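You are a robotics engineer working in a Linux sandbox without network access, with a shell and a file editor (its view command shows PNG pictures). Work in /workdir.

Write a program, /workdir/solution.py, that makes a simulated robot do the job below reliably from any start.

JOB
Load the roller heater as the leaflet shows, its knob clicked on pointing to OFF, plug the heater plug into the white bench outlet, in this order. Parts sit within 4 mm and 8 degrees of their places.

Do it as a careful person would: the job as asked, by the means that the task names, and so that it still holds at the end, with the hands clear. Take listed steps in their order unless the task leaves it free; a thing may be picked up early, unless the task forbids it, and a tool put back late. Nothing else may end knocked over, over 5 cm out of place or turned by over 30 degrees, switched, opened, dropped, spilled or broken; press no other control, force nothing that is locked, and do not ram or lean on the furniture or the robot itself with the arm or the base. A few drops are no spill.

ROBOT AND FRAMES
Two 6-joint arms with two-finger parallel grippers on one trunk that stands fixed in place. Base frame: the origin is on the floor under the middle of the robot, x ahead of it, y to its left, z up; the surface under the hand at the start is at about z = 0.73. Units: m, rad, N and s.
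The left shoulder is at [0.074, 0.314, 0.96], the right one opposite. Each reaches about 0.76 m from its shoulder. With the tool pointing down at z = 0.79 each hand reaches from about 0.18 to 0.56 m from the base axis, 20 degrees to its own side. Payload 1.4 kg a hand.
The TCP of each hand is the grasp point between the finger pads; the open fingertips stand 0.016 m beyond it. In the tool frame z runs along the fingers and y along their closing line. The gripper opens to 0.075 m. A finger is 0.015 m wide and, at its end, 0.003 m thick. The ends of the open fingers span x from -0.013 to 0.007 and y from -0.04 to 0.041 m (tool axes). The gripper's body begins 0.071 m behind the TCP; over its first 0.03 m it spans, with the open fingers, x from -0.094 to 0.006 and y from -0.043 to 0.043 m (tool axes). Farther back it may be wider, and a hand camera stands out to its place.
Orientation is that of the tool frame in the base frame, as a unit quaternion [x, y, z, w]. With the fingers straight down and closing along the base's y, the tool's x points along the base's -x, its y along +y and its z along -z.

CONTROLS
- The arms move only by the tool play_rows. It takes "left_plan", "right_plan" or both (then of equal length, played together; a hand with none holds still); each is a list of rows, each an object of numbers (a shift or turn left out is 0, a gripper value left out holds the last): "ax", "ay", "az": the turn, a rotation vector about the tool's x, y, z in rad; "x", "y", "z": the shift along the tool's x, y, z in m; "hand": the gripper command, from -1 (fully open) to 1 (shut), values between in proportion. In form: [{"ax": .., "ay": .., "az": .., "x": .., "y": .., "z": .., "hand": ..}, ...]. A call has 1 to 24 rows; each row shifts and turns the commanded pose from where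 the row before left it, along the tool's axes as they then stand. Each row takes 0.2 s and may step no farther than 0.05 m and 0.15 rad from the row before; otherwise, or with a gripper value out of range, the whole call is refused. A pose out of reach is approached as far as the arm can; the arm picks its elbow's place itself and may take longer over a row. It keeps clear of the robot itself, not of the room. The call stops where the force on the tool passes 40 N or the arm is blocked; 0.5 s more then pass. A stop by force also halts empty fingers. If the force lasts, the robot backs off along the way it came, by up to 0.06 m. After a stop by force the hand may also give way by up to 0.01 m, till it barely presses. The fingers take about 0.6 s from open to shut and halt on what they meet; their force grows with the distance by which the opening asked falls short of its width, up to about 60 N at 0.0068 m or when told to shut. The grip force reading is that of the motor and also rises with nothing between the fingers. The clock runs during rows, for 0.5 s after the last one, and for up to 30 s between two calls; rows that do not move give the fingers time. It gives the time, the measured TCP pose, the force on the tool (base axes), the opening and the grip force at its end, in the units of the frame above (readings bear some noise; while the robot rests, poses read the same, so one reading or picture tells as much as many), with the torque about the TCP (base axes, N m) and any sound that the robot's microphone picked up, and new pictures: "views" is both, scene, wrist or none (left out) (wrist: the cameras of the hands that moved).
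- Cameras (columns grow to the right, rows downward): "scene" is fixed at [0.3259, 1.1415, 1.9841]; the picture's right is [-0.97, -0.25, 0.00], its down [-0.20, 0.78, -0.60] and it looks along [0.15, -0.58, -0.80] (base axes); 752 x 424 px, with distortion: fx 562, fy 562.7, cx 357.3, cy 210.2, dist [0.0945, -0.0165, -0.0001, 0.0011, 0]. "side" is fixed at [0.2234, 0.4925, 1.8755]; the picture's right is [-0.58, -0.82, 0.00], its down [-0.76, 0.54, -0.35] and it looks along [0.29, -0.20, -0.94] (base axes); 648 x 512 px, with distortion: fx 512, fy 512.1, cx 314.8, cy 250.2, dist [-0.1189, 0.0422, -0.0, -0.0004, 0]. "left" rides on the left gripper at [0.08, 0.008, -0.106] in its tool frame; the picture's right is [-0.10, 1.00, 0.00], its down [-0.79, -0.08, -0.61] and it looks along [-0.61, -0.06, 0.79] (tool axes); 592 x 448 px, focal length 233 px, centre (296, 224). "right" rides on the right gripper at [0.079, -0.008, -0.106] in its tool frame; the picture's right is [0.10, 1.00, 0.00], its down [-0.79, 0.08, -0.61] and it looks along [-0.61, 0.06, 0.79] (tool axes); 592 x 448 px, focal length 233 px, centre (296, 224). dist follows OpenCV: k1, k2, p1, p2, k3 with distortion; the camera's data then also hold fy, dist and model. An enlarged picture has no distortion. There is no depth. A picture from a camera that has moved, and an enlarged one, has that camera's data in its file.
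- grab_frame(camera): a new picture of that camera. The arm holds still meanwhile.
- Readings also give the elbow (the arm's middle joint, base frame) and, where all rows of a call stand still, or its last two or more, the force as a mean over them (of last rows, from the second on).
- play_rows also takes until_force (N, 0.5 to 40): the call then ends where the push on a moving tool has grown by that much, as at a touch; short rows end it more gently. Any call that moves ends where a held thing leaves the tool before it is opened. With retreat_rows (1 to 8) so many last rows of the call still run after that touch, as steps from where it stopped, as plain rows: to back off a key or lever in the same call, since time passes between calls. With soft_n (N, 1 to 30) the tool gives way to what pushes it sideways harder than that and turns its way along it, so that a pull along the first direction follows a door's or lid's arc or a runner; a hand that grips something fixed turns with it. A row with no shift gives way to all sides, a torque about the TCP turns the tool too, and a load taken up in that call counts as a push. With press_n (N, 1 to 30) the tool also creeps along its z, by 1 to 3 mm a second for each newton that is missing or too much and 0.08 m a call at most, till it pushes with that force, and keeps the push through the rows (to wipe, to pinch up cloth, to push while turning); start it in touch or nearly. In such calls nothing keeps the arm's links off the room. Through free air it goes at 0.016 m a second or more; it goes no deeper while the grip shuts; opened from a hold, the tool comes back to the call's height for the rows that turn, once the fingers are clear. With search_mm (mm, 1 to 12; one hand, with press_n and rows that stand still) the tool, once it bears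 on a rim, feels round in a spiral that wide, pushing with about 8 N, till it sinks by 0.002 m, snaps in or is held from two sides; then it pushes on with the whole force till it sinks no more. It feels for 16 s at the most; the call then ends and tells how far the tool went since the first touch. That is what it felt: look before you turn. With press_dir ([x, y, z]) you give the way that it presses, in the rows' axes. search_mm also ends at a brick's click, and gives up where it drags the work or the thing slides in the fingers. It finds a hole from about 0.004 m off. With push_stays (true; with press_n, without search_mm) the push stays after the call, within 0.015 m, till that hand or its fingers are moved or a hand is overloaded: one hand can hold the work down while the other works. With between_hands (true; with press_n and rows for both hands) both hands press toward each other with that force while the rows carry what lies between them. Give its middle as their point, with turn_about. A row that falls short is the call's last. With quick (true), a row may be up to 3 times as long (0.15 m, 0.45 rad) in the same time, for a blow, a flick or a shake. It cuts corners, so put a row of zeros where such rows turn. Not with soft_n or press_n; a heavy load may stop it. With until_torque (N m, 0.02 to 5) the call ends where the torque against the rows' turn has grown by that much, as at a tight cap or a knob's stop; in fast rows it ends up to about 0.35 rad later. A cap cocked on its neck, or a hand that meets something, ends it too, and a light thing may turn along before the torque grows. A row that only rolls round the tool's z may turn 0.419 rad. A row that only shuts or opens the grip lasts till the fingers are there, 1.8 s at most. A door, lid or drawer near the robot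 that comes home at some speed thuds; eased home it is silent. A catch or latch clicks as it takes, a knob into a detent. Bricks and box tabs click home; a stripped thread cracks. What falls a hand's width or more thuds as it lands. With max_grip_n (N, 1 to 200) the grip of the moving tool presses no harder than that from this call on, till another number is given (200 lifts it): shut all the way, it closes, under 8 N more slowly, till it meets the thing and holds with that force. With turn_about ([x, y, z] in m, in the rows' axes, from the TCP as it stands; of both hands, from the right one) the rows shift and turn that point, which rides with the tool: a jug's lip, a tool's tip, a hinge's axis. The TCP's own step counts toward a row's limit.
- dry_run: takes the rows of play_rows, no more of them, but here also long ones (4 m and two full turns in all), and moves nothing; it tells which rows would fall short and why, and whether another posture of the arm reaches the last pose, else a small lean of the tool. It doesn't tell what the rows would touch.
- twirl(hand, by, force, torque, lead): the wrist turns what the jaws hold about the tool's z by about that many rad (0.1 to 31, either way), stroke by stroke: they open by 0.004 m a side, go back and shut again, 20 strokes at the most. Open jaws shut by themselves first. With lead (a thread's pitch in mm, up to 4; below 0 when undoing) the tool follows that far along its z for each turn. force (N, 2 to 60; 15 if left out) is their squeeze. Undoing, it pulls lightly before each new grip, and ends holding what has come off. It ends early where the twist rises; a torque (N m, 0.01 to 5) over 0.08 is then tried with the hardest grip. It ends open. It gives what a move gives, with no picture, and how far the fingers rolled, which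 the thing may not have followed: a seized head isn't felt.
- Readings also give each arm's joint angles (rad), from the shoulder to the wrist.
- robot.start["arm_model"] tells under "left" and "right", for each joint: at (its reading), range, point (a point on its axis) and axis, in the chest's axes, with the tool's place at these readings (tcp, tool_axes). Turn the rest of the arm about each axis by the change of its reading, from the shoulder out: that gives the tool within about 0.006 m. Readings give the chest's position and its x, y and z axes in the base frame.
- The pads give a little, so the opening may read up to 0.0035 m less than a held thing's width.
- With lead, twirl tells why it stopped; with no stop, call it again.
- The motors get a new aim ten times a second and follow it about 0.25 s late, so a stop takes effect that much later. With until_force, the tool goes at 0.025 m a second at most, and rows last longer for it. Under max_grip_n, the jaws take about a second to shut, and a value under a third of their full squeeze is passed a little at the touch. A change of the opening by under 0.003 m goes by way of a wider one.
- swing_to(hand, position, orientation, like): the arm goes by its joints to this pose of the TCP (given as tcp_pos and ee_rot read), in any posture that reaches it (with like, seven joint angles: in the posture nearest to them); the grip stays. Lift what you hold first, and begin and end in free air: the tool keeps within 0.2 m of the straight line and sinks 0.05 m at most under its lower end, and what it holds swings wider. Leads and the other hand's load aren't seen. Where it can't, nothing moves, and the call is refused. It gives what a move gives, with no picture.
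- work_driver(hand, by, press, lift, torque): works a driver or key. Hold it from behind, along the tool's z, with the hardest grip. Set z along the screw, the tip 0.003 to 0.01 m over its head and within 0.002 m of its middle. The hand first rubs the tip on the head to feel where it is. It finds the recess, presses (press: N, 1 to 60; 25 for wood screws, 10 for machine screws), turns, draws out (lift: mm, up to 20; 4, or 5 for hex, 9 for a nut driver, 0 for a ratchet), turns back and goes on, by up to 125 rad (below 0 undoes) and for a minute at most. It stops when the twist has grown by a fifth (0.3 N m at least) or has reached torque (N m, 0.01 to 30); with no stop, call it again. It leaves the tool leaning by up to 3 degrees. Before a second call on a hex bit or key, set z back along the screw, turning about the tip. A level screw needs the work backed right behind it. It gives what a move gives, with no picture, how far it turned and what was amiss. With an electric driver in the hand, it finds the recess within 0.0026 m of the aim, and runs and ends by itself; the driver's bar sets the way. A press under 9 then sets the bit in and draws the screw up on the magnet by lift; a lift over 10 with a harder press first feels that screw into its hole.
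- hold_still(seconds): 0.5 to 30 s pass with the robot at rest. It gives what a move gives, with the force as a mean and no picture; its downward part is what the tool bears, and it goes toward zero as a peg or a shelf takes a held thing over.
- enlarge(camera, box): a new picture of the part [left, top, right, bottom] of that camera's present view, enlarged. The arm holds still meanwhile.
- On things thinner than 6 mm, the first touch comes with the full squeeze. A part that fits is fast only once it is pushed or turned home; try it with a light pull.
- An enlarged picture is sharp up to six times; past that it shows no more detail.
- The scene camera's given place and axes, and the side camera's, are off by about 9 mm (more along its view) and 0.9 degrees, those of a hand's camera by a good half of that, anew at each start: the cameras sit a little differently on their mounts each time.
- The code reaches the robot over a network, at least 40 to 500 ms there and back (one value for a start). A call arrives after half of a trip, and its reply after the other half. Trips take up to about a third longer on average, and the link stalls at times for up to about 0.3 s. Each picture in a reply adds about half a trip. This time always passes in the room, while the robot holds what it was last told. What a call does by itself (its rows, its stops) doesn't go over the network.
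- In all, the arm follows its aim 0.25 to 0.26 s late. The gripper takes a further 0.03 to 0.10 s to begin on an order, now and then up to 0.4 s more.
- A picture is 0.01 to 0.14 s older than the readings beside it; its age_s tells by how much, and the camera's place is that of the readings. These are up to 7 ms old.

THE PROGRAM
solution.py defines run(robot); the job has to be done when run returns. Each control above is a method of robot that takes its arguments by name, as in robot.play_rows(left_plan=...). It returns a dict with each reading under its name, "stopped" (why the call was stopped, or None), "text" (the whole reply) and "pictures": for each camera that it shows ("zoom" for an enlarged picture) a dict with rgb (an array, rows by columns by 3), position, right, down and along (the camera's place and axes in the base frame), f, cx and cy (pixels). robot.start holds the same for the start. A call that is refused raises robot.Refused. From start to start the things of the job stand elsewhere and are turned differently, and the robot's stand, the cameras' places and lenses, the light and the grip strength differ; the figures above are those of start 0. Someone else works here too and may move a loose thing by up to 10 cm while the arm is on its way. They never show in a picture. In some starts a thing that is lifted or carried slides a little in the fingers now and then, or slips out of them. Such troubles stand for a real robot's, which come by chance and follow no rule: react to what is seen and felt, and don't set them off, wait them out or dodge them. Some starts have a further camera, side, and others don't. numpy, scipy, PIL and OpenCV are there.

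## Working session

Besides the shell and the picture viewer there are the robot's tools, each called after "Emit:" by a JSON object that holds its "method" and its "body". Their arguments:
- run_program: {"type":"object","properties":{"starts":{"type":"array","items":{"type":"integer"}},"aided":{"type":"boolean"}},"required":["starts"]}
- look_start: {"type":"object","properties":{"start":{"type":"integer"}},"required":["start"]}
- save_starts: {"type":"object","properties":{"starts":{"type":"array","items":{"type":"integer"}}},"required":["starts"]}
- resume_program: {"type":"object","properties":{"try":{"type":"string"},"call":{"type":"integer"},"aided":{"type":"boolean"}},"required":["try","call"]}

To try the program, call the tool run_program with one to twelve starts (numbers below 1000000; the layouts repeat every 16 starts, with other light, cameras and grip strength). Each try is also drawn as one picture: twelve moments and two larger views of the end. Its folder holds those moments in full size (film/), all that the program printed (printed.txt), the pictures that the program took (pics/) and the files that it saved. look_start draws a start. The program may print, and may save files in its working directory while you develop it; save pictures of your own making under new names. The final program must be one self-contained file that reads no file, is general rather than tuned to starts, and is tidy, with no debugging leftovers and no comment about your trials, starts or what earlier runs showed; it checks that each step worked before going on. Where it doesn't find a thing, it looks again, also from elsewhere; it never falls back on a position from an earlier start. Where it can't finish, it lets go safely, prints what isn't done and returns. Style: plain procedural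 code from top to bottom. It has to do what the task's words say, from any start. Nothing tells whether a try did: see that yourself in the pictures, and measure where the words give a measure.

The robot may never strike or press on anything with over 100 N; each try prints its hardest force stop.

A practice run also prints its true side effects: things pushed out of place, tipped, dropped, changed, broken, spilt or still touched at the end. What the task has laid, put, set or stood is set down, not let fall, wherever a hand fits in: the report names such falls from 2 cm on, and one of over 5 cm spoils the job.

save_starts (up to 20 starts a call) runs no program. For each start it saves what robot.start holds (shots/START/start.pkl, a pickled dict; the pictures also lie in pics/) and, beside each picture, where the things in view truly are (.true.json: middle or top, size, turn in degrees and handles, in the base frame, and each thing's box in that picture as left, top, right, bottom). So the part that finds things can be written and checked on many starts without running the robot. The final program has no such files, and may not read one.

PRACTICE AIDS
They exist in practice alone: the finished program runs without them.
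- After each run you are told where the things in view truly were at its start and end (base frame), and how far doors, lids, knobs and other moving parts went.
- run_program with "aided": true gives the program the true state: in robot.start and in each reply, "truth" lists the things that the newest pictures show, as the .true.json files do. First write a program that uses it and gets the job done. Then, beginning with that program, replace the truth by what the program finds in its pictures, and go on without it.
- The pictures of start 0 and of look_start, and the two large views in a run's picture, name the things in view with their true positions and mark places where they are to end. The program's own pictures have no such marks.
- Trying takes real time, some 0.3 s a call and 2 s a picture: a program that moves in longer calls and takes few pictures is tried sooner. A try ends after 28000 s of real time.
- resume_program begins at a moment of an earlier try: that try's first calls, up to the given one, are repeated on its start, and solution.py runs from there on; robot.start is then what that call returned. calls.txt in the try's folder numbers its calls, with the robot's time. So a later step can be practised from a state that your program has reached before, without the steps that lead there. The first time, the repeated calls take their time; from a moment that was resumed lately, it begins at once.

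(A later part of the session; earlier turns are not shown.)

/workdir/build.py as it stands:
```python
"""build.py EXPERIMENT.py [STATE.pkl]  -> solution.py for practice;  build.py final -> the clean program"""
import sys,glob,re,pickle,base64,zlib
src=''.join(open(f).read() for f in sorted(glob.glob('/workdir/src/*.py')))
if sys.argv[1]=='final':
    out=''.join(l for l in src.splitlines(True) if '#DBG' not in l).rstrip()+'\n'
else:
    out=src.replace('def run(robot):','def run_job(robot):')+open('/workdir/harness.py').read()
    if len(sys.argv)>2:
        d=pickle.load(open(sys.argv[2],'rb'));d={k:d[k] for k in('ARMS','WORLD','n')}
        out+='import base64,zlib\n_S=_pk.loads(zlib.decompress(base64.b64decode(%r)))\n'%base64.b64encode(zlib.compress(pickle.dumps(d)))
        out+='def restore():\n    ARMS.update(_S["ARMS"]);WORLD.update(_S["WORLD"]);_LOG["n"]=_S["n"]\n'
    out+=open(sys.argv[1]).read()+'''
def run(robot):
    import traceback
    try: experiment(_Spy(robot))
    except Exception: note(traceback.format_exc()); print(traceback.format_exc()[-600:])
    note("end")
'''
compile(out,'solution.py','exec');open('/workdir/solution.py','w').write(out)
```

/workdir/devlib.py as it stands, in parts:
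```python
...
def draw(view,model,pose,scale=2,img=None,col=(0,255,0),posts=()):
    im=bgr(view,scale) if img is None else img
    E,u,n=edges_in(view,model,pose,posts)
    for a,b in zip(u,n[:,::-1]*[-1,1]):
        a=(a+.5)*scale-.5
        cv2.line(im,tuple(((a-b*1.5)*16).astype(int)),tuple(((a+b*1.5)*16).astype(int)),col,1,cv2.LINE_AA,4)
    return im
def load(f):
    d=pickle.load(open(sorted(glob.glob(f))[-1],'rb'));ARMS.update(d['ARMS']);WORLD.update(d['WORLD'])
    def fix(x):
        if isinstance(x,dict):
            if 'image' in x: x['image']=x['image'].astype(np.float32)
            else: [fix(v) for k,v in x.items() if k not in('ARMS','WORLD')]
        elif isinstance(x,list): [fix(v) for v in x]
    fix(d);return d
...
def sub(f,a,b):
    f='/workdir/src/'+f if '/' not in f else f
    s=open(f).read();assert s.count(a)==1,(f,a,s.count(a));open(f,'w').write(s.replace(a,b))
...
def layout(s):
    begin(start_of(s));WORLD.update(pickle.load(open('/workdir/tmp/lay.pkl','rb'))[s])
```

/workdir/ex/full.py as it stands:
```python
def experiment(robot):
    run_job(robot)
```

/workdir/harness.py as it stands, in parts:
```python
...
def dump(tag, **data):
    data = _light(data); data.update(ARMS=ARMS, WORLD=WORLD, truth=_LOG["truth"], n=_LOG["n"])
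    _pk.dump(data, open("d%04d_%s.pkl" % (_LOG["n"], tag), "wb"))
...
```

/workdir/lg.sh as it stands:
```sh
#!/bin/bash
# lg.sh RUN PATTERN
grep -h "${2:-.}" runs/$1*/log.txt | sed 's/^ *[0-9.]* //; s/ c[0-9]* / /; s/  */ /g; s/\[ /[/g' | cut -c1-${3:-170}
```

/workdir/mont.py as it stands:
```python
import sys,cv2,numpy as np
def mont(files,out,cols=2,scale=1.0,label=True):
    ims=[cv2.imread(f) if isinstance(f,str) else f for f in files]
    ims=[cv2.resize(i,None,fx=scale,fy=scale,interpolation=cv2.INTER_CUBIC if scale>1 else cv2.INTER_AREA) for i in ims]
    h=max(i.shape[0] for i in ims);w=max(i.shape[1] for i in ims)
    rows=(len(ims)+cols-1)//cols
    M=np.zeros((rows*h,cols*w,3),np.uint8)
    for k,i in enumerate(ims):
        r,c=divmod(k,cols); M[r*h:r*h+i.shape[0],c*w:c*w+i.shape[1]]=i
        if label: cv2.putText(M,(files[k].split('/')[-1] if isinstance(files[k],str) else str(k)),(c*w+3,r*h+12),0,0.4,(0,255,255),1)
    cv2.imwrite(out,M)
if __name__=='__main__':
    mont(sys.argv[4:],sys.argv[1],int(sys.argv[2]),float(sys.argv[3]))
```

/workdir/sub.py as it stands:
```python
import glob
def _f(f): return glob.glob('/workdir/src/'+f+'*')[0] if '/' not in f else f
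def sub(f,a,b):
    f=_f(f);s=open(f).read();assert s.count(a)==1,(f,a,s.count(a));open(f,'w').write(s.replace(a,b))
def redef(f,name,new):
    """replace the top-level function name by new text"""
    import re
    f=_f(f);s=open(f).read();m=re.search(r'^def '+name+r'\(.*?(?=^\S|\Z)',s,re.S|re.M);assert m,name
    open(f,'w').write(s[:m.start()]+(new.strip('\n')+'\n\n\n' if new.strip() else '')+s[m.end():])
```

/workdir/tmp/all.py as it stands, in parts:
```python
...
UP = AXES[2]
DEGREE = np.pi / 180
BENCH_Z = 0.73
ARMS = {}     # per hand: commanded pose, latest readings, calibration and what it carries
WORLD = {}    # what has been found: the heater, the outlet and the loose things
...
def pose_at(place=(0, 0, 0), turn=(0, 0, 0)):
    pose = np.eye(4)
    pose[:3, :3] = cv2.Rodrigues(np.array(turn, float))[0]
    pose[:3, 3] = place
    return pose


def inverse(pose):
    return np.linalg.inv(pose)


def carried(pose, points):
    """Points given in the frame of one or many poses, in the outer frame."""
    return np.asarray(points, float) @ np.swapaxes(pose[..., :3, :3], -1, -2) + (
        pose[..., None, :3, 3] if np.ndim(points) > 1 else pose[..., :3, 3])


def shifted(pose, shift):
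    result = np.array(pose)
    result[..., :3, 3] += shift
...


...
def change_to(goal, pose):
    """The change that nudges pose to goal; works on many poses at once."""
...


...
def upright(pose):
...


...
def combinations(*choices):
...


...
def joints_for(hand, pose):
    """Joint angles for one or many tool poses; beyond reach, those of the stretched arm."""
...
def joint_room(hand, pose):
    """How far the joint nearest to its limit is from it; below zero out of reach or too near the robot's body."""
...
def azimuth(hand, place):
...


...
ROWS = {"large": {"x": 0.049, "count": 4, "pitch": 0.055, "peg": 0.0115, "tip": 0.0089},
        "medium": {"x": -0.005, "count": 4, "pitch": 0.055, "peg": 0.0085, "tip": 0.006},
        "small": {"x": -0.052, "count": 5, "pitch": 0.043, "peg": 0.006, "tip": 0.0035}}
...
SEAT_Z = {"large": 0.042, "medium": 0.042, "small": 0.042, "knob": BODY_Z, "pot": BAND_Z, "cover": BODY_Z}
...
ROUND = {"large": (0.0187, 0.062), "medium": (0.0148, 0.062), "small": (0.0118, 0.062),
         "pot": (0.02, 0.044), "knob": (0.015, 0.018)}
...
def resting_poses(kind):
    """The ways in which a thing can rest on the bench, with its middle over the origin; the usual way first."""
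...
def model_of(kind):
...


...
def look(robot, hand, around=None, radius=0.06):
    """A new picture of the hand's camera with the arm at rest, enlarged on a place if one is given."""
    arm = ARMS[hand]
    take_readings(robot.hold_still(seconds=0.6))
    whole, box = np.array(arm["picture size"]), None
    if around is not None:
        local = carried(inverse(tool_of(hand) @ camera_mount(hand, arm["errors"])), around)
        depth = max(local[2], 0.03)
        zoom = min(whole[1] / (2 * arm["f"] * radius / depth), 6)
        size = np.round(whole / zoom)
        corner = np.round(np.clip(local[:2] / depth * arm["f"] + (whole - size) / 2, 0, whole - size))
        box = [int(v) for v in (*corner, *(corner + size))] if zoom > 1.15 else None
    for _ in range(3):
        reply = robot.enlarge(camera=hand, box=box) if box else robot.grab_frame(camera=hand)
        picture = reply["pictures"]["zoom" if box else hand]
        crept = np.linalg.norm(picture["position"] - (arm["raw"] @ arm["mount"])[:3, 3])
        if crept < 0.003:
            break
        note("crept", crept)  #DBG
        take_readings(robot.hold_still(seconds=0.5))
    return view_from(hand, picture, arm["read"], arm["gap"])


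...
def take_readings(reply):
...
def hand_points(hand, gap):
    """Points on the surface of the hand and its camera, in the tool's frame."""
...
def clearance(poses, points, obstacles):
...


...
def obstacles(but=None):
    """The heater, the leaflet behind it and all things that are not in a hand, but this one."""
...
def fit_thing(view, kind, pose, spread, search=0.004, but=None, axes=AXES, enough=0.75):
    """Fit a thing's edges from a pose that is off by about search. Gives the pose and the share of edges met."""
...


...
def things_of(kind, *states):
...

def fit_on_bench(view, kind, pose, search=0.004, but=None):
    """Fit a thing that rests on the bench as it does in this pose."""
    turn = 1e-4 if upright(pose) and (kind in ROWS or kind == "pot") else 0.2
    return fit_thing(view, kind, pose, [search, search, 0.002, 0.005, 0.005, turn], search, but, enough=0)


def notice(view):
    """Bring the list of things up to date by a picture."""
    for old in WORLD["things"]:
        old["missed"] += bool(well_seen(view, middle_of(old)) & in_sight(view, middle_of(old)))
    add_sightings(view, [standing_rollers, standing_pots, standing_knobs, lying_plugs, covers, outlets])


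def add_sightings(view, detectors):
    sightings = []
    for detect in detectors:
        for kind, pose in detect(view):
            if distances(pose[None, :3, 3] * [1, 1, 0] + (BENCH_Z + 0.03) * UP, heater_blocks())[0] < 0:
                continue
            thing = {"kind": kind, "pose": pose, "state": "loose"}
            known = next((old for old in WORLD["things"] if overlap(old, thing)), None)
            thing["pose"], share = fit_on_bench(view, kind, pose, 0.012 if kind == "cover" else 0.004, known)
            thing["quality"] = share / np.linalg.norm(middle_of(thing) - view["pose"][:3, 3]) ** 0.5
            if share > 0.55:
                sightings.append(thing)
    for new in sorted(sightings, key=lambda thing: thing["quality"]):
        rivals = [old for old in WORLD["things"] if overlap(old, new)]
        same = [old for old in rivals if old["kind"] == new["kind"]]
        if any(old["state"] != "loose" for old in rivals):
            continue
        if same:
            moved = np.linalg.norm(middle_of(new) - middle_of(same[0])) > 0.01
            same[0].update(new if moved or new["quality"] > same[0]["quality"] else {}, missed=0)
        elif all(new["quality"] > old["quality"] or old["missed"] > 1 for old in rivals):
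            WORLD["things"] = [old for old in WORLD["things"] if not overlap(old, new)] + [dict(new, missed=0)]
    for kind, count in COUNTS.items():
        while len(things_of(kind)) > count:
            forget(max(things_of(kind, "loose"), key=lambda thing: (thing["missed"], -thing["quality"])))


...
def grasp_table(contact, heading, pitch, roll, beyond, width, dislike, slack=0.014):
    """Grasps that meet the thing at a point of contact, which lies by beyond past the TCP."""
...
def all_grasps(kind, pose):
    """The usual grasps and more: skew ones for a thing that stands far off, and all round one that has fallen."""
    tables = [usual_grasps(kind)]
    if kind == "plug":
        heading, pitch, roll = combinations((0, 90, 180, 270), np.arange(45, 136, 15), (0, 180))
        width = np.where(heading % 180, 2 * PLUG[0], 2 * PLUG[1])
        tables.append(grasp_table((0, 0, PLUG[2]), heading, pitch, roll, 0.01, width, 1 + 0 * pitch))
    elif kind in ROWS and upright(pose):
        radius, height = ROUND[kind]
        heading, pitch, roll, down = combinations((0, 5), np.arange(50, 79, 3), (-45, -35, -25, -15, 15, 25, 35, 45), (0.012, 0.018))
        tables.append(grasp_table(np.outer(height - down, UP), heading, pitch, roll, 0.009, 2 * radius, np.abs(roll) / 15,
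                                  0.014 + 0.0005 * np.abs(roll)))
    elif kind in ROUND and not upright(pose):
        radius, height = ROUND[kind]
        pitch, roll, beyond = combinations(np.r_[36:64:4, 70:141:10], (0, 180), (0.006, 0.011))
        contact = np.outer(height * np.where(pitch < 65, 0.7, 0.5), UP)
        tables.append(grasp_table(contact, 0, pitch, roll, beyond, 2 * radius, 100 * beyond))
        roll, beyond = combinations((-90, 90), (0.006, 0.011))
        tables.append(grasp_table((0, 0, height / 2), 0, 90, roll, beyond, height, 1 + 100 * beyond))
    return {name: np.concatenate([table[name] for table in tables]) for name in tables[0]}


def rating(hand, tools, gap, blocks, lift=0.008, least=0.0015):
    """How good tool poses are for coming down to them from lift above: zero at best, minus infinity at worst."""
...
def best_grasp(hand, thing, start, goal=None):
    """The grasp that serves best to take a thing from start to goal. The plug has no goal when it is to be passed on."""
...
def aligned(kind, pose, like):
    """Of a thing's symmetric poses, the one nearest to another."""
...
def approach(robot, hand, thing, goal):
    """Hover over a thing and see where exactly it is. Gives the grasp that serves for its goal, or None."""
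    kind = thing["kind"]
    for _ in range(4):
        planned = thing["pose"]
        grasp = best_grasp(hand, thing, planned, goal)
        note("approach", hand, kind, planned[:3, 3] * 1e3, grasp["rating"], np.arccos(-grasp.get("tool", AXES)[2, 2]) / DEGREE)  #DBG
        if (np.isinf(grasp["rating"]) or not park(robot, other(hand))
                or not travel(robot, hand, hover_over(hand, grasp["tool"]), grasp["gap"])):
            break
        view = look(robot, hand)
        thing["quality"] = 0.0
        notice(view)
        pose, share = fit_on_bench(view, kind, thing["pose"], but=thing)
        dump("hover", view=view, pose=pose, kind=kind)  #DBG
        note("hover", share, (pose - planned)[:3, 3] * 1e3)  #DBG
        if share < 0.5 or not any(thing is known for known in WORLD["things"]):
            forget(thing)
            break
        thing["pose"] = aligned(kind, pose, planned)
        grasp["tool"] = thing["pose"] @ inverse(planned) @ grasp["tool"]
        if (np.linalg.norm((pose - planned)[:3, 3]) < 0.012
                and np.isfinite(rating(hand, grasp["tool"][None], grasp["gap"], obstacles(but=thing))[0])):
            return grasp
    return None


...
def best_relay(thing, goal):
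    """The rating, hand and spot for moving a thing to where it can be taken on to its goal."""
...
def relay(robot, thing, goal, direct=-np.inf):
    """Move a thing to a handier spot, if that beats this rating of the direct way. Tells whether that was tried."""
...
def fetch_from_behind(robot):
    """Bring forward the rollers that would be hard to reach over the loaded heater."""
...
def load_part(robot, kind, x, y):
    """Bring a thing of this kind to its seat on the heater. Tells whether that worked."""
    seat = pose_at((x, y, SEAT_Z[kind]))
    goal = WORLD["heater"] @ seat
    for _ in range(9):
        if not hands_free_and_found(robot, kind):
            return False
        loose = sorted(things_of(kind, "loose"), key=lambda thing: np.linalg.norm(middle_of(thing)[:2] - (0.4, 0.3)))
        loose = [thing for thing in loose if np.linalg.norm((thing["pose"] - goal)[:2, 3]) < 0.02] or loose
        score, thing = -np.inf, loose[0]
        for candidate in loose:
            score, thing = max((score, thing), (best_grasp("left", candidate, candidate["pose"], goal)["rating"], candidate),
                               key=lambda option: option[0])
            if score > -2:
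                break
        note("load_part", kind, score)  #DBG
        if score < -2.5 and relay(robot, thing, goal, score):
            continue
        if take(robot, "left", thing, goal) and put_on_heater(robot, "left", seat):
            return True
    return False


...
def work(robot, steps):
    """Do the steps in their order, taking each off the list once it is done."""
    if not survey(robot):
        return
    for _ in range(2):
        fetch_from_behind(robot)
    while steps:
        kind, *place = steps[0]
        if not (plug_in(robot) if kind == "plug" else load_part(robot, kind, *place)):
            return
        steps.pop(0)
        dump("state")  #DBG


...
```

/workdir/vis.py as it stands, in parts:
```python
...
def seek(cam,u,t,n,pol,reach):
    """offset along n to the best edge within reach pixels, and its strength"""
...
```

```bash
cd /workdir && cat > t40.py <<'EOF'
exec(open('devlib.py').read())
VERB=False
def desc(h,T):
    z=T[:3,2];return 'pitch %.0f head %.0f tilt_y %.0f'%(np.arccos(-z[2])/DEGREE,(np.arctan2(z[1],z[0])-azimuth(h,T[:3,3]))/DEGREE,np.arcsin(T[2,1])/DEGREE),(T[:3,3]*1e3).round(),joints_for(h,T).round(2)
for s in range(16):
    layout(s)
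    for t in WORLD['things']:
        if t['kind'] in ROWS and carried(inverse(WORLD['heater']),t['pose'][:3,3])[0]>0:
            g={h:best_grasp(h,t,t['pose']) for h in ARMS};h=max(g,key=lambda h:g[h]['rating'])
            print(s,t['kind'],t['pose'][:2,3].round(3),h,round(g[h]['rating'],1),*(desc(h,g[h]['tool']) if 'tool' in g[h] else []))
EOF
python t40.py
```

```text
1 large [0.713 0.347] left -2.5 pitch 46 head -21 tilt_y 0 [713. 347. 780.] [ 0.13  1.3   2.43  0.38 -0.3   0.3 ]
1 medium [ 0.513 -0.08 ] right -0.0 pitch 34 head 6 tilt_y 0 [513. -80. 780.] [ 0.44  0.76  1.46  0.12  0.07 -0.1 ]
1 medium [0.737 0.131] left -1.2 pitch 62 head 7 tilt_y 0 [737. 131. 780.] [-0.27  1.31  2.24 -0.14  0.13 -0.07]
2 medium [ 0.632 -0.248] right -0.0 pitch 34 head 2 tilt_y 0 [ 632. -248.  780.] [ 0.09  1.01  1.95  0.34  0.02 -0.03]
3 small [ 0.476 -0.219] right -0.0 pitch 34 head 3 tilt_y 0 [ 476. -219.  780.] [ 0.18  0.53  1.04 -0.08  0.03 -0.05]
4 medium [0.764 0.182] left -3.2 pitch 62 head 27 tilt_y -30 [756. 180. 784.] [-0.23  1.37  2.37 -0.01  0.46 -0.88]
4 small [ 0.61  -0.225] right -0.0 pitch 34 head 1 tilt_y 0 [ 610. -225.  780.] [ 0.13  0.93  1.8   0.27  0.01 -0.02]
5 large [0.719 0.15 ] left -2.3 pitch 50 head 10 tilt_y 0 [715. 150. 783.] [-0.25  1.29  2.38  0.22  0.15 -0.13]
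5 small [ 0.47  -0.259] right -0.0 pitch 34 head -5 tilt_y 0 [ 470. -259.  780.] [ 0.11  0.5   0.99 -0.1  -0.05  0.08]
5 small [ 0.564 -0.257] right -0.0 pitch 34 head -5 tilt_y 0 [ 564. -257.  780.] [ 0.1   0.77  1.48  0.12 -0.05  0.08]
6 small [0.695 0.02 ] left -1.1 pitch 62 head 20 tilt_y 0 [695.  20. 780.] [-0.49  1.33  2.31 -0.07  0.37 -0.21]
6 small [ 0.573 -0.285] right -0.0 pitch 34 head 3 tilt_y 0 [ 573. -285.  780.] [ 0.02  0.79  1.52  0.14  0.04 -0.05]
8 large [0.687 0.092] left -0.6 pitch 50 head 11 tilt_y 0 [687.  92. 780.] [-0.35  1.23  2.23  0.15  0.18 -0.15]
8 medium [ 0.685 -0.169] right -0.4 pitch 46 head -5 tilt_y 0 [ 685. -169.  780.] [ 0.22  1.15  2.12  0.17 -0.07  0.07]
9 large [ 0.552 -0.24 ] right -0.0 pitch 34 head 1 tilt_y 0 [ 552. -240.  780.] [ 0.12  0.73  1.42  0.09  0.01 -0.02]
9 medium [ 0.488 -0.107] right -0.0 pitch 34 head 1 tilt_y 0 [ 488. -107.  780.] [ 0.42  0.66  1.27  0.02  0.01 -0.01]
10 large [ 0.679 -0.143] right -0.4 pitch 46 head -3 tilt_y 0 [ 679. -143.  780.] [ 0.26  1.15  2.12  0.17 -0.05  0.05]
10 medium [0.739 0.278] left -2.1 pitch 50 head 6 tilt_y 0 [735. 278. 783.] [-0.05  1.31  2.41  0.23  0.09 -0.08]
11 large [ 0.585 -0.285] right -0.0 pitch 34 head -2 tilt_y 0 [ 585. -285.  780.] [ 0.03  0.83  1.59  0.17 -0.02  0.03]
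11 large [ 0.501 -0.248] right -0.0 pitch 34 head 1 tilt_y 0 [ 501. -248.  780.] [ 0.11  0.58  1.14 -0.04  0.01 -0.02]
11 medium [0.534 0.002] left -0.0 pitch 34 head -4 tilt_y 0 [534.   2. 780.] [-0.55  0.95  1.83  0.29 -0.04  0.06]
12 large [ 0.654 -0.176] right -0.2 pitch 38 head 0 tilt_y 0 [ 654. -176.  780.] [ 0.21  1.1   2.1   0.33  0.   -0.  ]
12 small [ 0.553 -0.211] right -0.0 pitch 34 head -4 tilt_y 0 [ 553. -211.  780.] [ 0.19  0.75  1.45  0.11 -0.05  0.07]
12 small [ 0.525 -0.137] right -0.1 pitch 34 head 1 tilt_y 0 [ 525. -137.  780.] [ 0.34  0.72  1.4   0.08  0.01 -0.01]
13 small [ 0.523 -0.19 ] right -0.0 pitch 34 head 7 tilt_y 0 [ 523. -190.  780.] [ 0.22  0.68  1.31  0.04  0.07 -0.11]
14 medium [0.781 0.141] left -4.7 pitch 68 head -24 tilt_y 41 [774. 146. 783.] [-0.16  1.47  2.47 -0.15 -0.43  0.97]
14 small [ 0.598 -0.291] right -0.0 pitch 34 head -4 tilt_y 0 [ 598. -291.  780.] [ 0.02  0.87  1.68  0.21 -0.04  0.06]
15 medium [0.721 0.242] left -2.4 pitch 46 head -4 tilt_y 0 [721. 242. 780.] [-0.08  1.3   2.43  0.32 -0.06  0.06]
```

```bash
cd /workdir && cat > t41.py <<'EOF'
exec(open('devlib.py').read())
ims=[]
for f in ('d0106_hover','d0114_hover'):
    d=load(f'runs/027_start206/{f}.pkl');v=d['view'];ims.append(draw(v,model_of('medium'),d['pose'],1)[::-1,::-1])
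ims.append(cv2.resize(cv2.imread('runs/027_start206/pics/000_scene.png'),(592,334)))
ims[-1]=np.pad(ims[-1],((0,114),(0,0),(0,0)))
mont(ims,'tmp/a.png',2,1)
EOF
python t41.py
```

```text
(no output)
```

View /workdir/tmp/a.png

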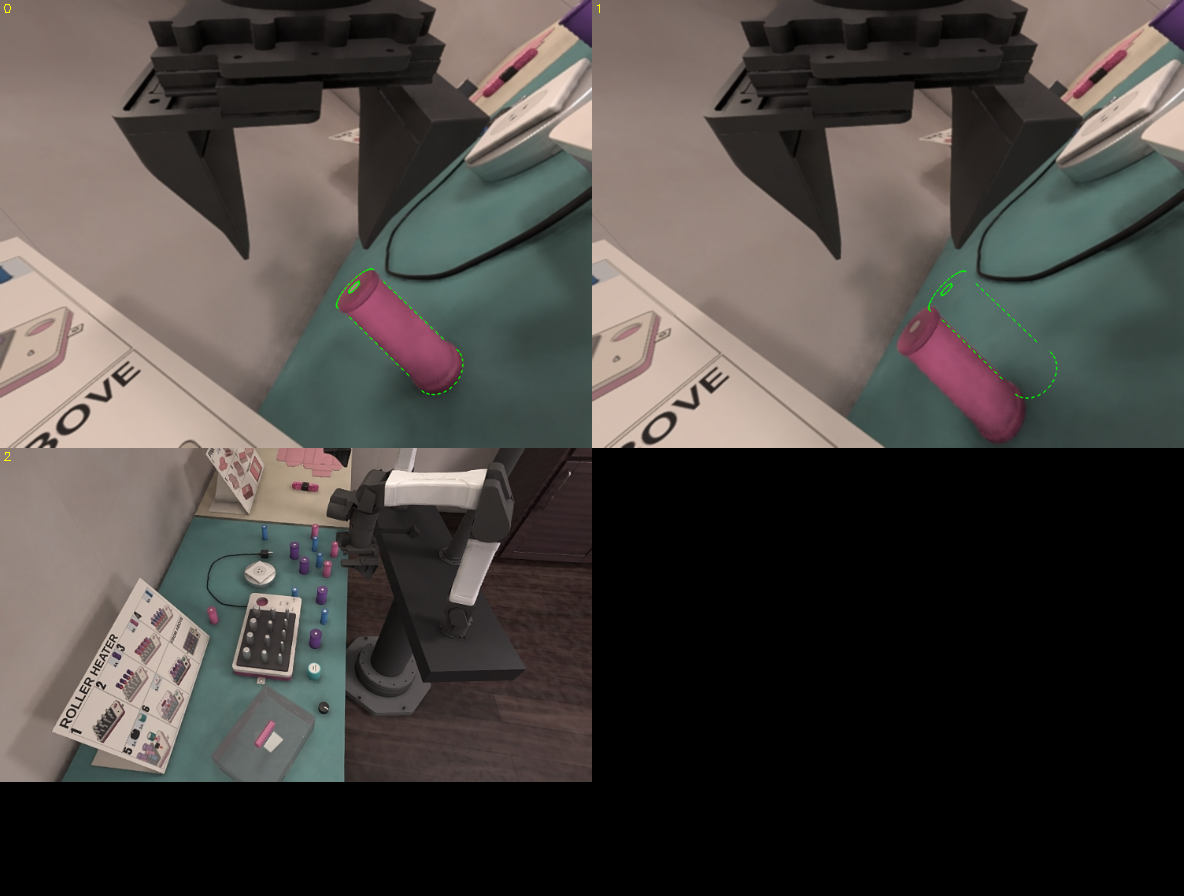

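```bash
cd /workdir && cat > t42.py <<'EOF'
exec(open('devlib.py').read())
VERB=False
for s,f in ((14,'runs/027_start206/d0106_hover.pkl'),(4,None)):
    if f: d=load(f)
    else: layout(s)
    t=max([t for t in WORLD['things'] if t['kind'] in ROWS],key=lambda t:t['pose'][0,3]);print(s,t['pose'][:3,3])
    B=obstacles(but=t);r,H=ROUND[t['kind']]
    for beyond in (.005,.009,.012):
      print('beyond',beyond)
      for down in (.008,.012,.018,.024,.03):
        row=[]
        for roll in (0,10,20,30,40,50,60):
            he,pi,sg=combinations(np.arange(-50,30,2.),np.arange(44,90,2.),(-1,1))
            T=grasp_table(t['pose'][:3,3]+(H-down)*UP,he,pi,roll*sg,beyond,2*r,0*pi)['tool']
            ok=(joint_room('left',T)>0)&(joint_room('left',shifted(T,.008*UP))>0)
            if not ok.any(): row.append('      -      ');continue
            c=clearance(T[ok],hand_points('left',2*r+.014+.0005*roll),B);k=c.argmax()
            row.append('%5.1f(%d,%d,%d)'%(c[k]*1e3,he[ok][k],pi[ok][k],np.arcsin(T[ok][k][2,1])/DEGREE))
        print('  down',down,*row)
EOF
python t42.py
```

```text
14 [0.78  0.134 0.73 ]
beyond 0.005
  down 0.008 -25.8(-38,80,0) -17.7(-40,76,9) -10.1(-42,76,19)   2.1(-44,74,28)   7.2(-36,68,36)  13.8(22,72,-46)  14.6(-22,68,53)
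  down 0.012 -25.8(-38,78,0) -18.5(-40,76,9) -11.3(-40,74,19)  -0.5(-42,72,28)   6.5(-36,66,35)  12.9(20,70,-46)  11.7(-2,60,-48)
  down 0.018 -29.7(-36,76,0) -24.5(-38,76,9) -15.1(-40,74,19)  -3.0(-42,72,28)   5.1(-42,72,37)   9.1(20,70,-46)   5.4(-38,62,49)
  down 0.024 -32.0(-34,76,0) -25.5(-36,74,9) -16.1(-38,72,18)  -8.9(-38,70,28)   4.3(-42,70,37)   3.7(-36,64,43)  -0.6(-36,62,49)
  down 0.03 -35.2(-32,74,0) -31.0(-32,72,9) -22.1(-36,72,18)  -9.9(-38,70,28)  -0.4(-42,70,37)  -2.3(-36,64,43)  -6.6(-36,62,49)
beyond 0.009
  down 0.008 -25.1(-40,80,0) -18.0(-42,76,9)  -7.5(-44,74,19)   3.2(-46,74,28)   7.3(-38,66,35)  12.1(20,68,-45)  13.7(-14,62,-49)
  down 0.012 -26.8(-40,78,0) -18.0(-42,76,9) -11.2(-42,74,19)   0.3(-44,72,28)   7.3(-38,66,35)  10.8(-26,60,41)  11.2(-10,60,-48)
  down 0.018 -30.1(-40,78,0) -22.5(-40,74,9) -14.0(-42,74,19)  -1.7(-44,72,28)   6.7(-44,72,37)   9.6(20,68,-45)   7.7(-30,60,48)
  down 0.024 -31.0(-38,76,0) -25.4(-38,74,9) -15.8(-40,72,18)  -4.5(-42,70,28)   5.9(-44,70,37)   5.8(-36,62,42)   1.7(-36,60,48)
  down 0.03 -34.6(-36,74,0) -29.5(-36,72,9) -20.9(-40,72,18)  -8.6(-40,70,28)   3.9(-42,68,36)  -0.2(-34,62,42)  -4.3(-34,60,48)
beyond 0.012
  down 0.008 -20.3(-4,64,0) -17.2(-44,76,9)  -8.4(-46,76,19)   3.9(-48,74,28)   8.0(-34,62,34)  11.8(8,60,-41)  13.7(-18,62,-49)
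  down 0.012 -25.3(-20,64,0) -20.5(-42,76,9)  -9.9(-44,74,19)   2.2(-46,72,28)   6.8(-40,66,35)  10.8(-28,60,41)  12.2(-18,62,-49)
  down 0.018 -29.5(-40,78,0) -22.8(-42,76,9) -13.2(-44,74,19)  -0.8(-46,72,28)   6.0(-44,70,37)   8.0(16,64,-43)   9.2(-12,60,-48)
  down 0.024 -33.5(-38,76,0) -25.0(-40,74,9) -14.7(-42,72,18)  -6.8(-44,72,28)   6.0(-46,70,37)   7.0(-34,62,42)   3.8(-32,58,47)
  down 0.03 -36.3(-38,76,0) -29.2(-38,72,9) -19.9(-42,72,18)  -7.6(-42,70,28)   3.9(-44,68,36)   1.6(-32,60,41)  -2.2(-30,58,47)
4 [0.764 0.182 0.73 ]
beyond 0.005
  down 0.008  -5.2(-2,58,0)   0.5(-6,56,-8)   5.7(26,66,-18)  15.4(22,60,-25)  21.7(18,56,-32)  20.9(0,52,-37)  15.9(-8,52,-43)
  down 0.012  -9.2(-4,58,0)  -3.5(-8,56,-8)   5.7(26,66,-18)  15.1(22,60,-25)  18.4(18,56,-32)  17.7(0,52,-37)  12.1(-24,60,-48)
  down 0.018 -15.2(-6,58,0)  -9.5(-8,56,-8)   1.4(24,64,-17)  11.9(24,62,-26)  12.6(18,56,-32)  11.7(-26,52,37)   6.8(-18,56,-45)
  down 0.024 -21.1(24,70,0) -11.7(24,68,-9)   0.1(24,64,-17)   7.0(24,62,-26)   6.9(18,56,-32)   5.7(-26,52,37)   1.7(-8,52,-43)
  down 0.03 -24.8(22,70,0) -14.9(22,66,-9)  -5.9(22,64,-17)   4.1(20,60,-25)   3.2(22,58,-33)  -0.3(-26,52,37)  -4.3(-36,52,43)
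beyond 0.009
  down 0.008   2.0(0,56,0)   2.7(-4,56,-8)  11.5(28,66,-18)  15.7(22,60,-25)  22.4(20,56,-32)  22.6(-6,52,-37)  18.2(-16,50,41)
  down 0.012  -1.5(0,56,0)  -1.3(-6,56,-8)   8.4(28,66,-18)  14.2(22,60,-25)  18.8(20,56,-32)  19.3(-6,52,-37)  14.5(-4,50,-41)
  down 0.018  -7.5(-2,56,0)  -5.8(26,68,-9)   7.1(26,64,-17)  11.6(22,60,-25)  13.8(14,54,-31)  14.1(-6,52,-37)   9.6(-4,50,-41)
  down 0.024 -13.5(-4,56,0)  -9.4(24,66,-9)   1.8(24,64,-17)   9.9(22,60,-25)  11.5(14,54,-31)   8.1(-6,52,-37)   4.8(-32,50,41)
  down 0.03 -19.5(-8,56,0) -10.8(24,66,-9)  -0.9(22,62,-17)   5.4(20,58,-25)   5.6(12,54,-31)   2.1(-6,52,-37)  -1.2(-32,50,41)
beyond 0.012
  down 0.008   4.2(2,56,0)   4.8(2,56,8)  12.0(28,66,-18)  16.9(22,58,-25)  25.3(16,54,-31)  24.2(-10,52,-37)  19.5(-6,50,-41)
  down 0.012   0.2(0,56,0)   1.1(2,56,8)   9.6(28,66,-18)  16.3(22,58,-25)  22.2(16,54,-31)  20.7(-10,52,-37)  15.7(-6,50,-41)
  down 0.018  -5.8(-2,56,0)  -3.1(28,68,-9)   8.4(26,64,-17)  13.3(22,58,-25)  16.5(16,54,-31)  16.0(-10,52,-37)  10.2(-6,50,-41)
  down 0.024 -11.8(-4,56,0)  -3.9(26,66,-9)   4.6(24,62,-17)  11.2(20,58,-25)  11.3(14,54,-31)  10.0(-10,52,-37)   5.8(-6,50,-41)
  down 0.03 -17.8(-6,56,0)  -9.6(24,66,-9)   2.7(24,62,-17)   7.1(20,58,-25)   7.4(12,54,-31)   4.0(-10,52,-37)   0.7(-36,50,41)
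```

```bash
cd /workdir && cat > tmp/e2.py <<'EOF'
exec(open('sub.py').read())
sub('55','''        heading, pitch, roll, down = combinations((0, 5), np.arange(50, 79, 3), (-45, -35, -25, -15, 15, 25, 35, 45), (0.012, 0.018))
        tables.append(grasp_table(np.outer(height - down, UP), heading, pitch, roll, 0.009, 2 * radius, np.abs(roll) / 15,
                                  0.014 + 0.0005 * np.abs(roll)))
''','''        heading, pitch, roll, down = combinations((0, 5), np.arange(50, 79, 3), (-48, -40, -30, -20, 20, 30, 40, 48),
                                                  (0.014, 0.02, 0.025))
        over_rim = np.maximum(0.006 + (radius + 0.005) * np.tan(np.abs(roll) * DEGREE) - down, 0)
        tables.append(grasp_table(np.outer(height - down, UP), heading, pitch, roll, 0.009, 2 * radius,
                                  np.abs(roll) / 15 + 600 * over_rim, 0.014 + 0.0005 * np.abs(roll)))
''')
sub('44','''def notice(view):''','''def grounded(kind, pose):
    """The pose of a thing on the bench without the error in height that the camera's posture has put into it."""
    resting = min(resting_poses(kind), key=lambda resting: np.linalg.norm((resting - pose)[2, :3] * [1, 1, 10]))
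    error = pose[2, 3] - resting[2, 3] - BENCH_Z
    return shifted(pose, -error * UP) if abs(error) < 0.012 else pose


def notice(view):''')
sub('44','''            thing["pose"], share = fit_on_bench(view, kind, pose, 0.012 if kind == "cover" else 0.004, known)
''','''            pose, share = fit_on_bench(view, kind, pose, 0.012 if kind == "cover" else 0.004, known)
            thing["pose"] = pose if kind == "outlet" else grounded(kind, pose)
''')
sub('44','''def fit_on_bench(view, kind, pose, search=0.004, but=None):
    """Fit a thing that rests on the bench as it does in this pose."""
    turn = 1e-4 if upright(pose) and (kind in ROWS or kind == "pot") else 0.2
    return fit_thing(view, kind, pose, [search, search, 0.002, 0.005, 0.005, turn], search, but, enough=0)
''','''def fit_on_bench(view, kind, pose, search=0.004, but=None, widely=False):
    """Fit a thing that rests on the bench as it does in this pose; widely, allowing for an arm that is far off."""
    turn = 1e-4 if upright(pose) and (kind in ROWS or kind == "pot") else 0.2
    height, tilt, enough = (search, 0.02, 0.75) if widely else (0.002, 0.005, 0)
    return fit_thing(view, kind, pose, [search, search, height, tilt, tilt, turn], search, but, enough=enough)
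''')
sub('60','''        pose, share = fit_on_bench(view, kind, thing["pose"], but=thing)
''','''        pose, share = fit_on_bench(view, kind, thing["pose"], but=thing)
        if share < 0.7:
            pose, share = max((pose, share), fit_on_bench(view, kind, thing["pose"], 0.007, thing, widely=True),
                              key=lambda fit: fit[1])
''')
sub('60','''        thing["pose"] = aligned(kind, pose, planned)
        grasp["tool"] = thing["pose"] @ inverse(planned) @ grasp["tool"]
        if (np.linalg.norm((pose - planned)[:3, 3]) < 0.012
                and np.isfinite(rating(hand, grasp["tool"][None], grasp["gap"], obstacles(but=thing))[0])):
            return grasp
''','''        pose, offset = aligned(kind, pose, planned), inverse(planned) @ grasp["tool"]
        thing["pose"] = grounded(kind, pose)
        if (np.linalg.norm((pose - planned)[:2, 3]) < 0.012
                and np.isfinite(rating(hand, (thing["pose"] @ offset)[None], grasp["gap"], obstacles(but=thing))[0])):
            return dict(grasp, tool=pose @ offset)
''')
EOF
python tmp/e2.py && cat > t43.py <<'EOF'
exec(open('devlib.py').read())
for f in sorted(glob.glob('runs/027_start208/d*hover.pkl'))[3:7]+['runs/027_start206/d0114_hover.pkl']:
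    d=load(f);v=d['view'];k=d['kind'];t=min(things_of(k),key=lambda t:np.linalg.norm((t['pose']-d['pose'])[:3,3]))
    p,s=fit_on_bench(v,k,t['pose'],.007,t,True);print(s,change_to(p,t['pose'])*1e3)
VERB=False
def desc(h,T):
    z=T[:3,2];return 'pitch %.0f head %.0f tilt_y %.0f'%(np.arccos(-z[2])/DEGREE,(np.arctan2(z[1],z[0])-azimuth(h,T[:3,3]))/DEGREE,np.arcsin(T[2,1])/DEGREE),(T[:3,3]*1e3).round(),joints_for(h,T).round(2)
for s,f in ((14,'runs/027_start206/d0106_hover.pkl'),(4,None)):
    if f: d=load(f)
    else: layout(s)
    t=max([t for t in WORLD['things'] if t['kind'] in ROWS],key=lambda t:t['pose'][0,3])
    goal=WORLD["heater"] @ pose_at((ROWS[t["kind"]]["x"], 0, SEAT_Z[t["kind"]]))
    t0=time.time();sc,h,spot=best_relay(t,goal);g=best_grasp(h,t,t['pose'],spot);print(sc,h,spot[:3,3],spot[2,2],g['rating'],*desc(h,g['tool']),time.time()-t0)
EOF
python t43.py
```

```text
0.9444444444444444 [-4.105 -1.584 -5.137  0.066 -2.469  0.   ]
0.9838709677419355 [-3.932  0.069 -4.431  3.794  0.216 -0.   ]
1.0 [-3.825  0.276 -4.618  4.754 -0.333 -0.   ]
1.0 [-3.31  -0.489 -4.856  2.978 -2.475  0.001]
0.967741935483871 [ 0.614 -0.518 -0.325 -0.083  0.77  -0.   ]
-8.237722424465419 left [0.405 0.301 0.729] 0.999999999998654 -8.237722424465419 pitch 65 head -22 tilt_y 42 [773. 139. 770.] [-0.18  1.52  2.57 -0.05 -0.38  1.03] 2.186404228210449
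-4.159663987113757 left [0.409 0.292 0.73 ] 1.0 -4.159663987113757 pitch 62 head 32 tilt_y -26 [757. 179. 776.] [-0.26  1.45  2.53  0.09  0.56 -0.86] 4.430088043212891
```

```bash
cd /workdir && ls runs/027_start206/*.pkl | head -8 && cat > ex/f1.py <<'EOF'
def experiment(robot):
    restore();take_readings(robot.start)
    for t in WORLD["things"]:
        if t["kind"]!="outlet": t["pose"]=grounded(t["kind"],t["pose"])
    fetch_from_behind(robot)
    dump("state")
EOF
python build.py ex/f1.py runs/027_start206/d0101_world.pkl
```

```text
runs/027_start206/d0085_survey.pkl
runs/027_start206/d0089_search.pkl
runs/027_start206/d0092_search.pkl
runs/027_start206/d0095_search.pkl
runs/027_start206/d0098_search.pkl
runs/027_start206/d0101_search.pkl
runs/027_start206/d0101_world.pkl
runs/027_start206/d0106_hover.pkl
```

Emit:
{"method": "resume_program", "body": {"try": "027_start206", "call": 101}}

```text
start 206: the program ran to its end; ended at 247 s after 17 calls; force stops 0; side effects: none; picture: runs/028_start206/film.png
truly, at the start (base frame, m): large heated roller middle [0.449, -0.087, 0.761], turned -82.0 degrees; large heated roller middle [0.399, 0.068, 0.761], turned -102.0 degrees; large heated roller middle [0.441, 0.253, 0.761], turned -166.0 degrees; large heated roller middle [0.481, -0.173, 0.761], turned -21.0 degrees; medium heated roller middle [0.388, -0.284, 0.761], turned 45.0 degrees; medium heated roller middle [0.363, -0.062, 0.761], turned 136.0 degrees; medium heated roller middle [0.32, -0.17, 0.761], turned -4.0 degrees; medium heated roller middle [0.781, 0.141, 0.761], turned 104.0 degrees; small heated roller middle [0.395, -0.209, 0.761], turned 153.0 degrees; small heated roller middle [0.495, 0.062, 0.761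], turned -77.0 degrees; small heated roller middle [0.598, -0.291, 0.761], turned 57.0 degrees; small heated roller middle [0.388, -0.113, 0.761], turned -109.0 degrees; small heated roller middle [0.402, 0.164, 0.761], turned -126.0 degrees; roller pin pot middle [0.457, 0.365, 0.752], turned 82.0 degrees; clear roller cover middle [0.605, 0.566, 0.779], turned -127.0 degrees; heat knob middle [0.44, 0.474, 0.739], turned 53.0 degrees
truly, at the end (base frame, m): large heated roller middle [0.449, -0.087, 0.761], turned -82.0 degrees; large heated roller middle [0.399, 0.068, 0.761], turned -102.0 degrees; large heated roller middle [0.441, 0.253, 0.761], turned -166.0 degrees; large heated roller middle [0.481, -0.173, 0.761], turned -21.0 degrees; medium heated roller middle [0.388, -0.284, 0.761], turned 45.0 degrees; medium heated roller middle [0.363, -0.062, 0.761], turned 136.0 degrees; medium heated roller middle [0.32, -0.17, 0.761], turned -4.0 degrees; medium heated roller middle [0.403, 0.326, 0.761], turned 120.0 degrees; small heated roller middle [0.395, -0.209, 0.761], turned 153.0 degrees; small heated roller middle [0.495, 0.062, 0.761], turned -77.0 degrees; small heated roller middle [0.598, -0.291, 0.761], turned 57.0 degrees; small heated roller middle [0.388, -0.113, 0.761], turned -109.0 degrees; small heated roller middle [0.402, 0.164, 0.761], turned -126.0 degrees; roller pin pot middle [0.457, 0.365, 0.752], turned 82.0 degrees; clear roller cover middle [0.605, 0.566, 0.779], turned -127.0 degrees; heat knob middle [0.44, 0.474, 0.739], turned 53.0 degrees
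```

```bash
cd /workdir && ./lg.sh 028 . 150; cat > t44.py <<'EOF'
exec(open('devlib.py').read())
ims=[]
for f in sorted(glob.glob(f'runs/{sys.argv[1]}*/d*load.pkl')+glob.glob(f'runs/{sys.argv[1]}*/d*seek.pkl')):
    d=load(f);v=d['view'];ims.append(draw(v,model_of(d['kind']),d['pose'],1)[::-1,::-1])
mont(ims,'tmp/a.png',2,1)
EOF
python t44.py 028
```

```text
#101 behind medium [0.78 0.13 0.73] -8.7099
#101 relay -7.7356 left (array([0.41, 0.32, 0.73]), array([0.15, -0.03, 0.99]))
#101 approach left medium [779.26 134.26 730. ] -7.7356 70.9693
#105 hover 0.9355 [1.07 -0.19 -0.35]
#107 settle left 0 [-1.02 -2.58 -3.06 3.89 1.58 -8.22]
#108 settle left 1 [-1.15 -0.33 -2.14 -4.15 8.76 3.25]
#109 grip 27.8 29.6 [5.29 -1.66 12.27 -0.96 -45.71 -9.72]
#109 tool_for -0.3711
#113 load 0.8286 [8.41 0.99 1.75 -6.43 36.88 15.56] 27.8
#113 tool_for -0.3919
#115 settle left 0 [-0.16 -0.94 0.69 -7.03 -5.32 -0.9 ]
#116 set down [3.98 1.25 1.13 11.24 -20.18 -3.82] [0.5 0.7 1.9]
#118 behind small [0.59 -0.3 0.73] -0.0322
#118 end
```

View /workdir/tmp/a.png

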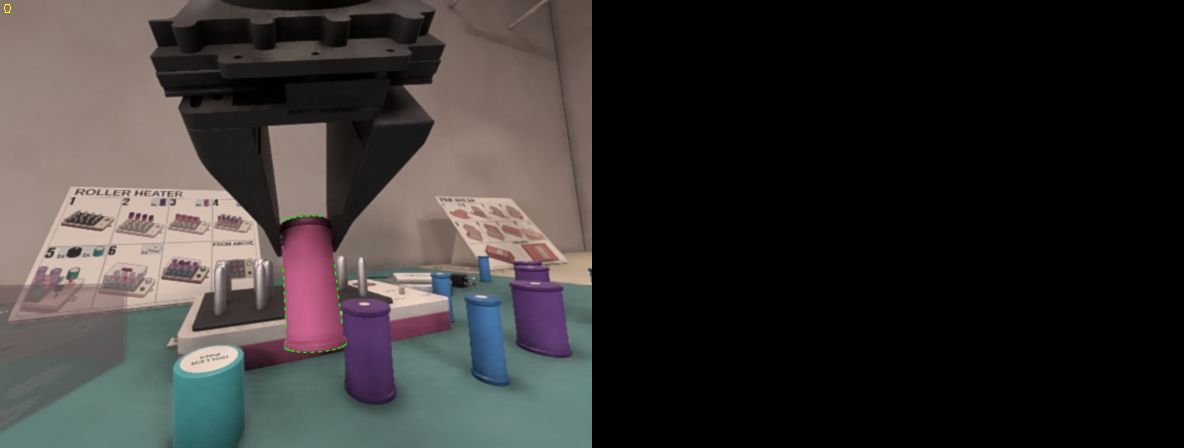

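```bash
cd /workdir && cat > tmp/e3.py <<'EOF'
exec(open('sub.py').read())
sub('90','for _ in range(2):','for _ in range(3):')
sub('70','''    for _ in range(9):
        if not hands_free''','''    for attempt in range(9):
        if not hands_free''')
sub('70','''        if score < -2.5 and relay(robot, thing, goal, score):
''','''        direct = -np.inf if attempt == 3 else score
        if direct < -2.5 and relay(robot, thing, goal, direct):
''')
EOF
python tmp/e3.py && python build.py ex/full.py
```

```text
(no output)
```

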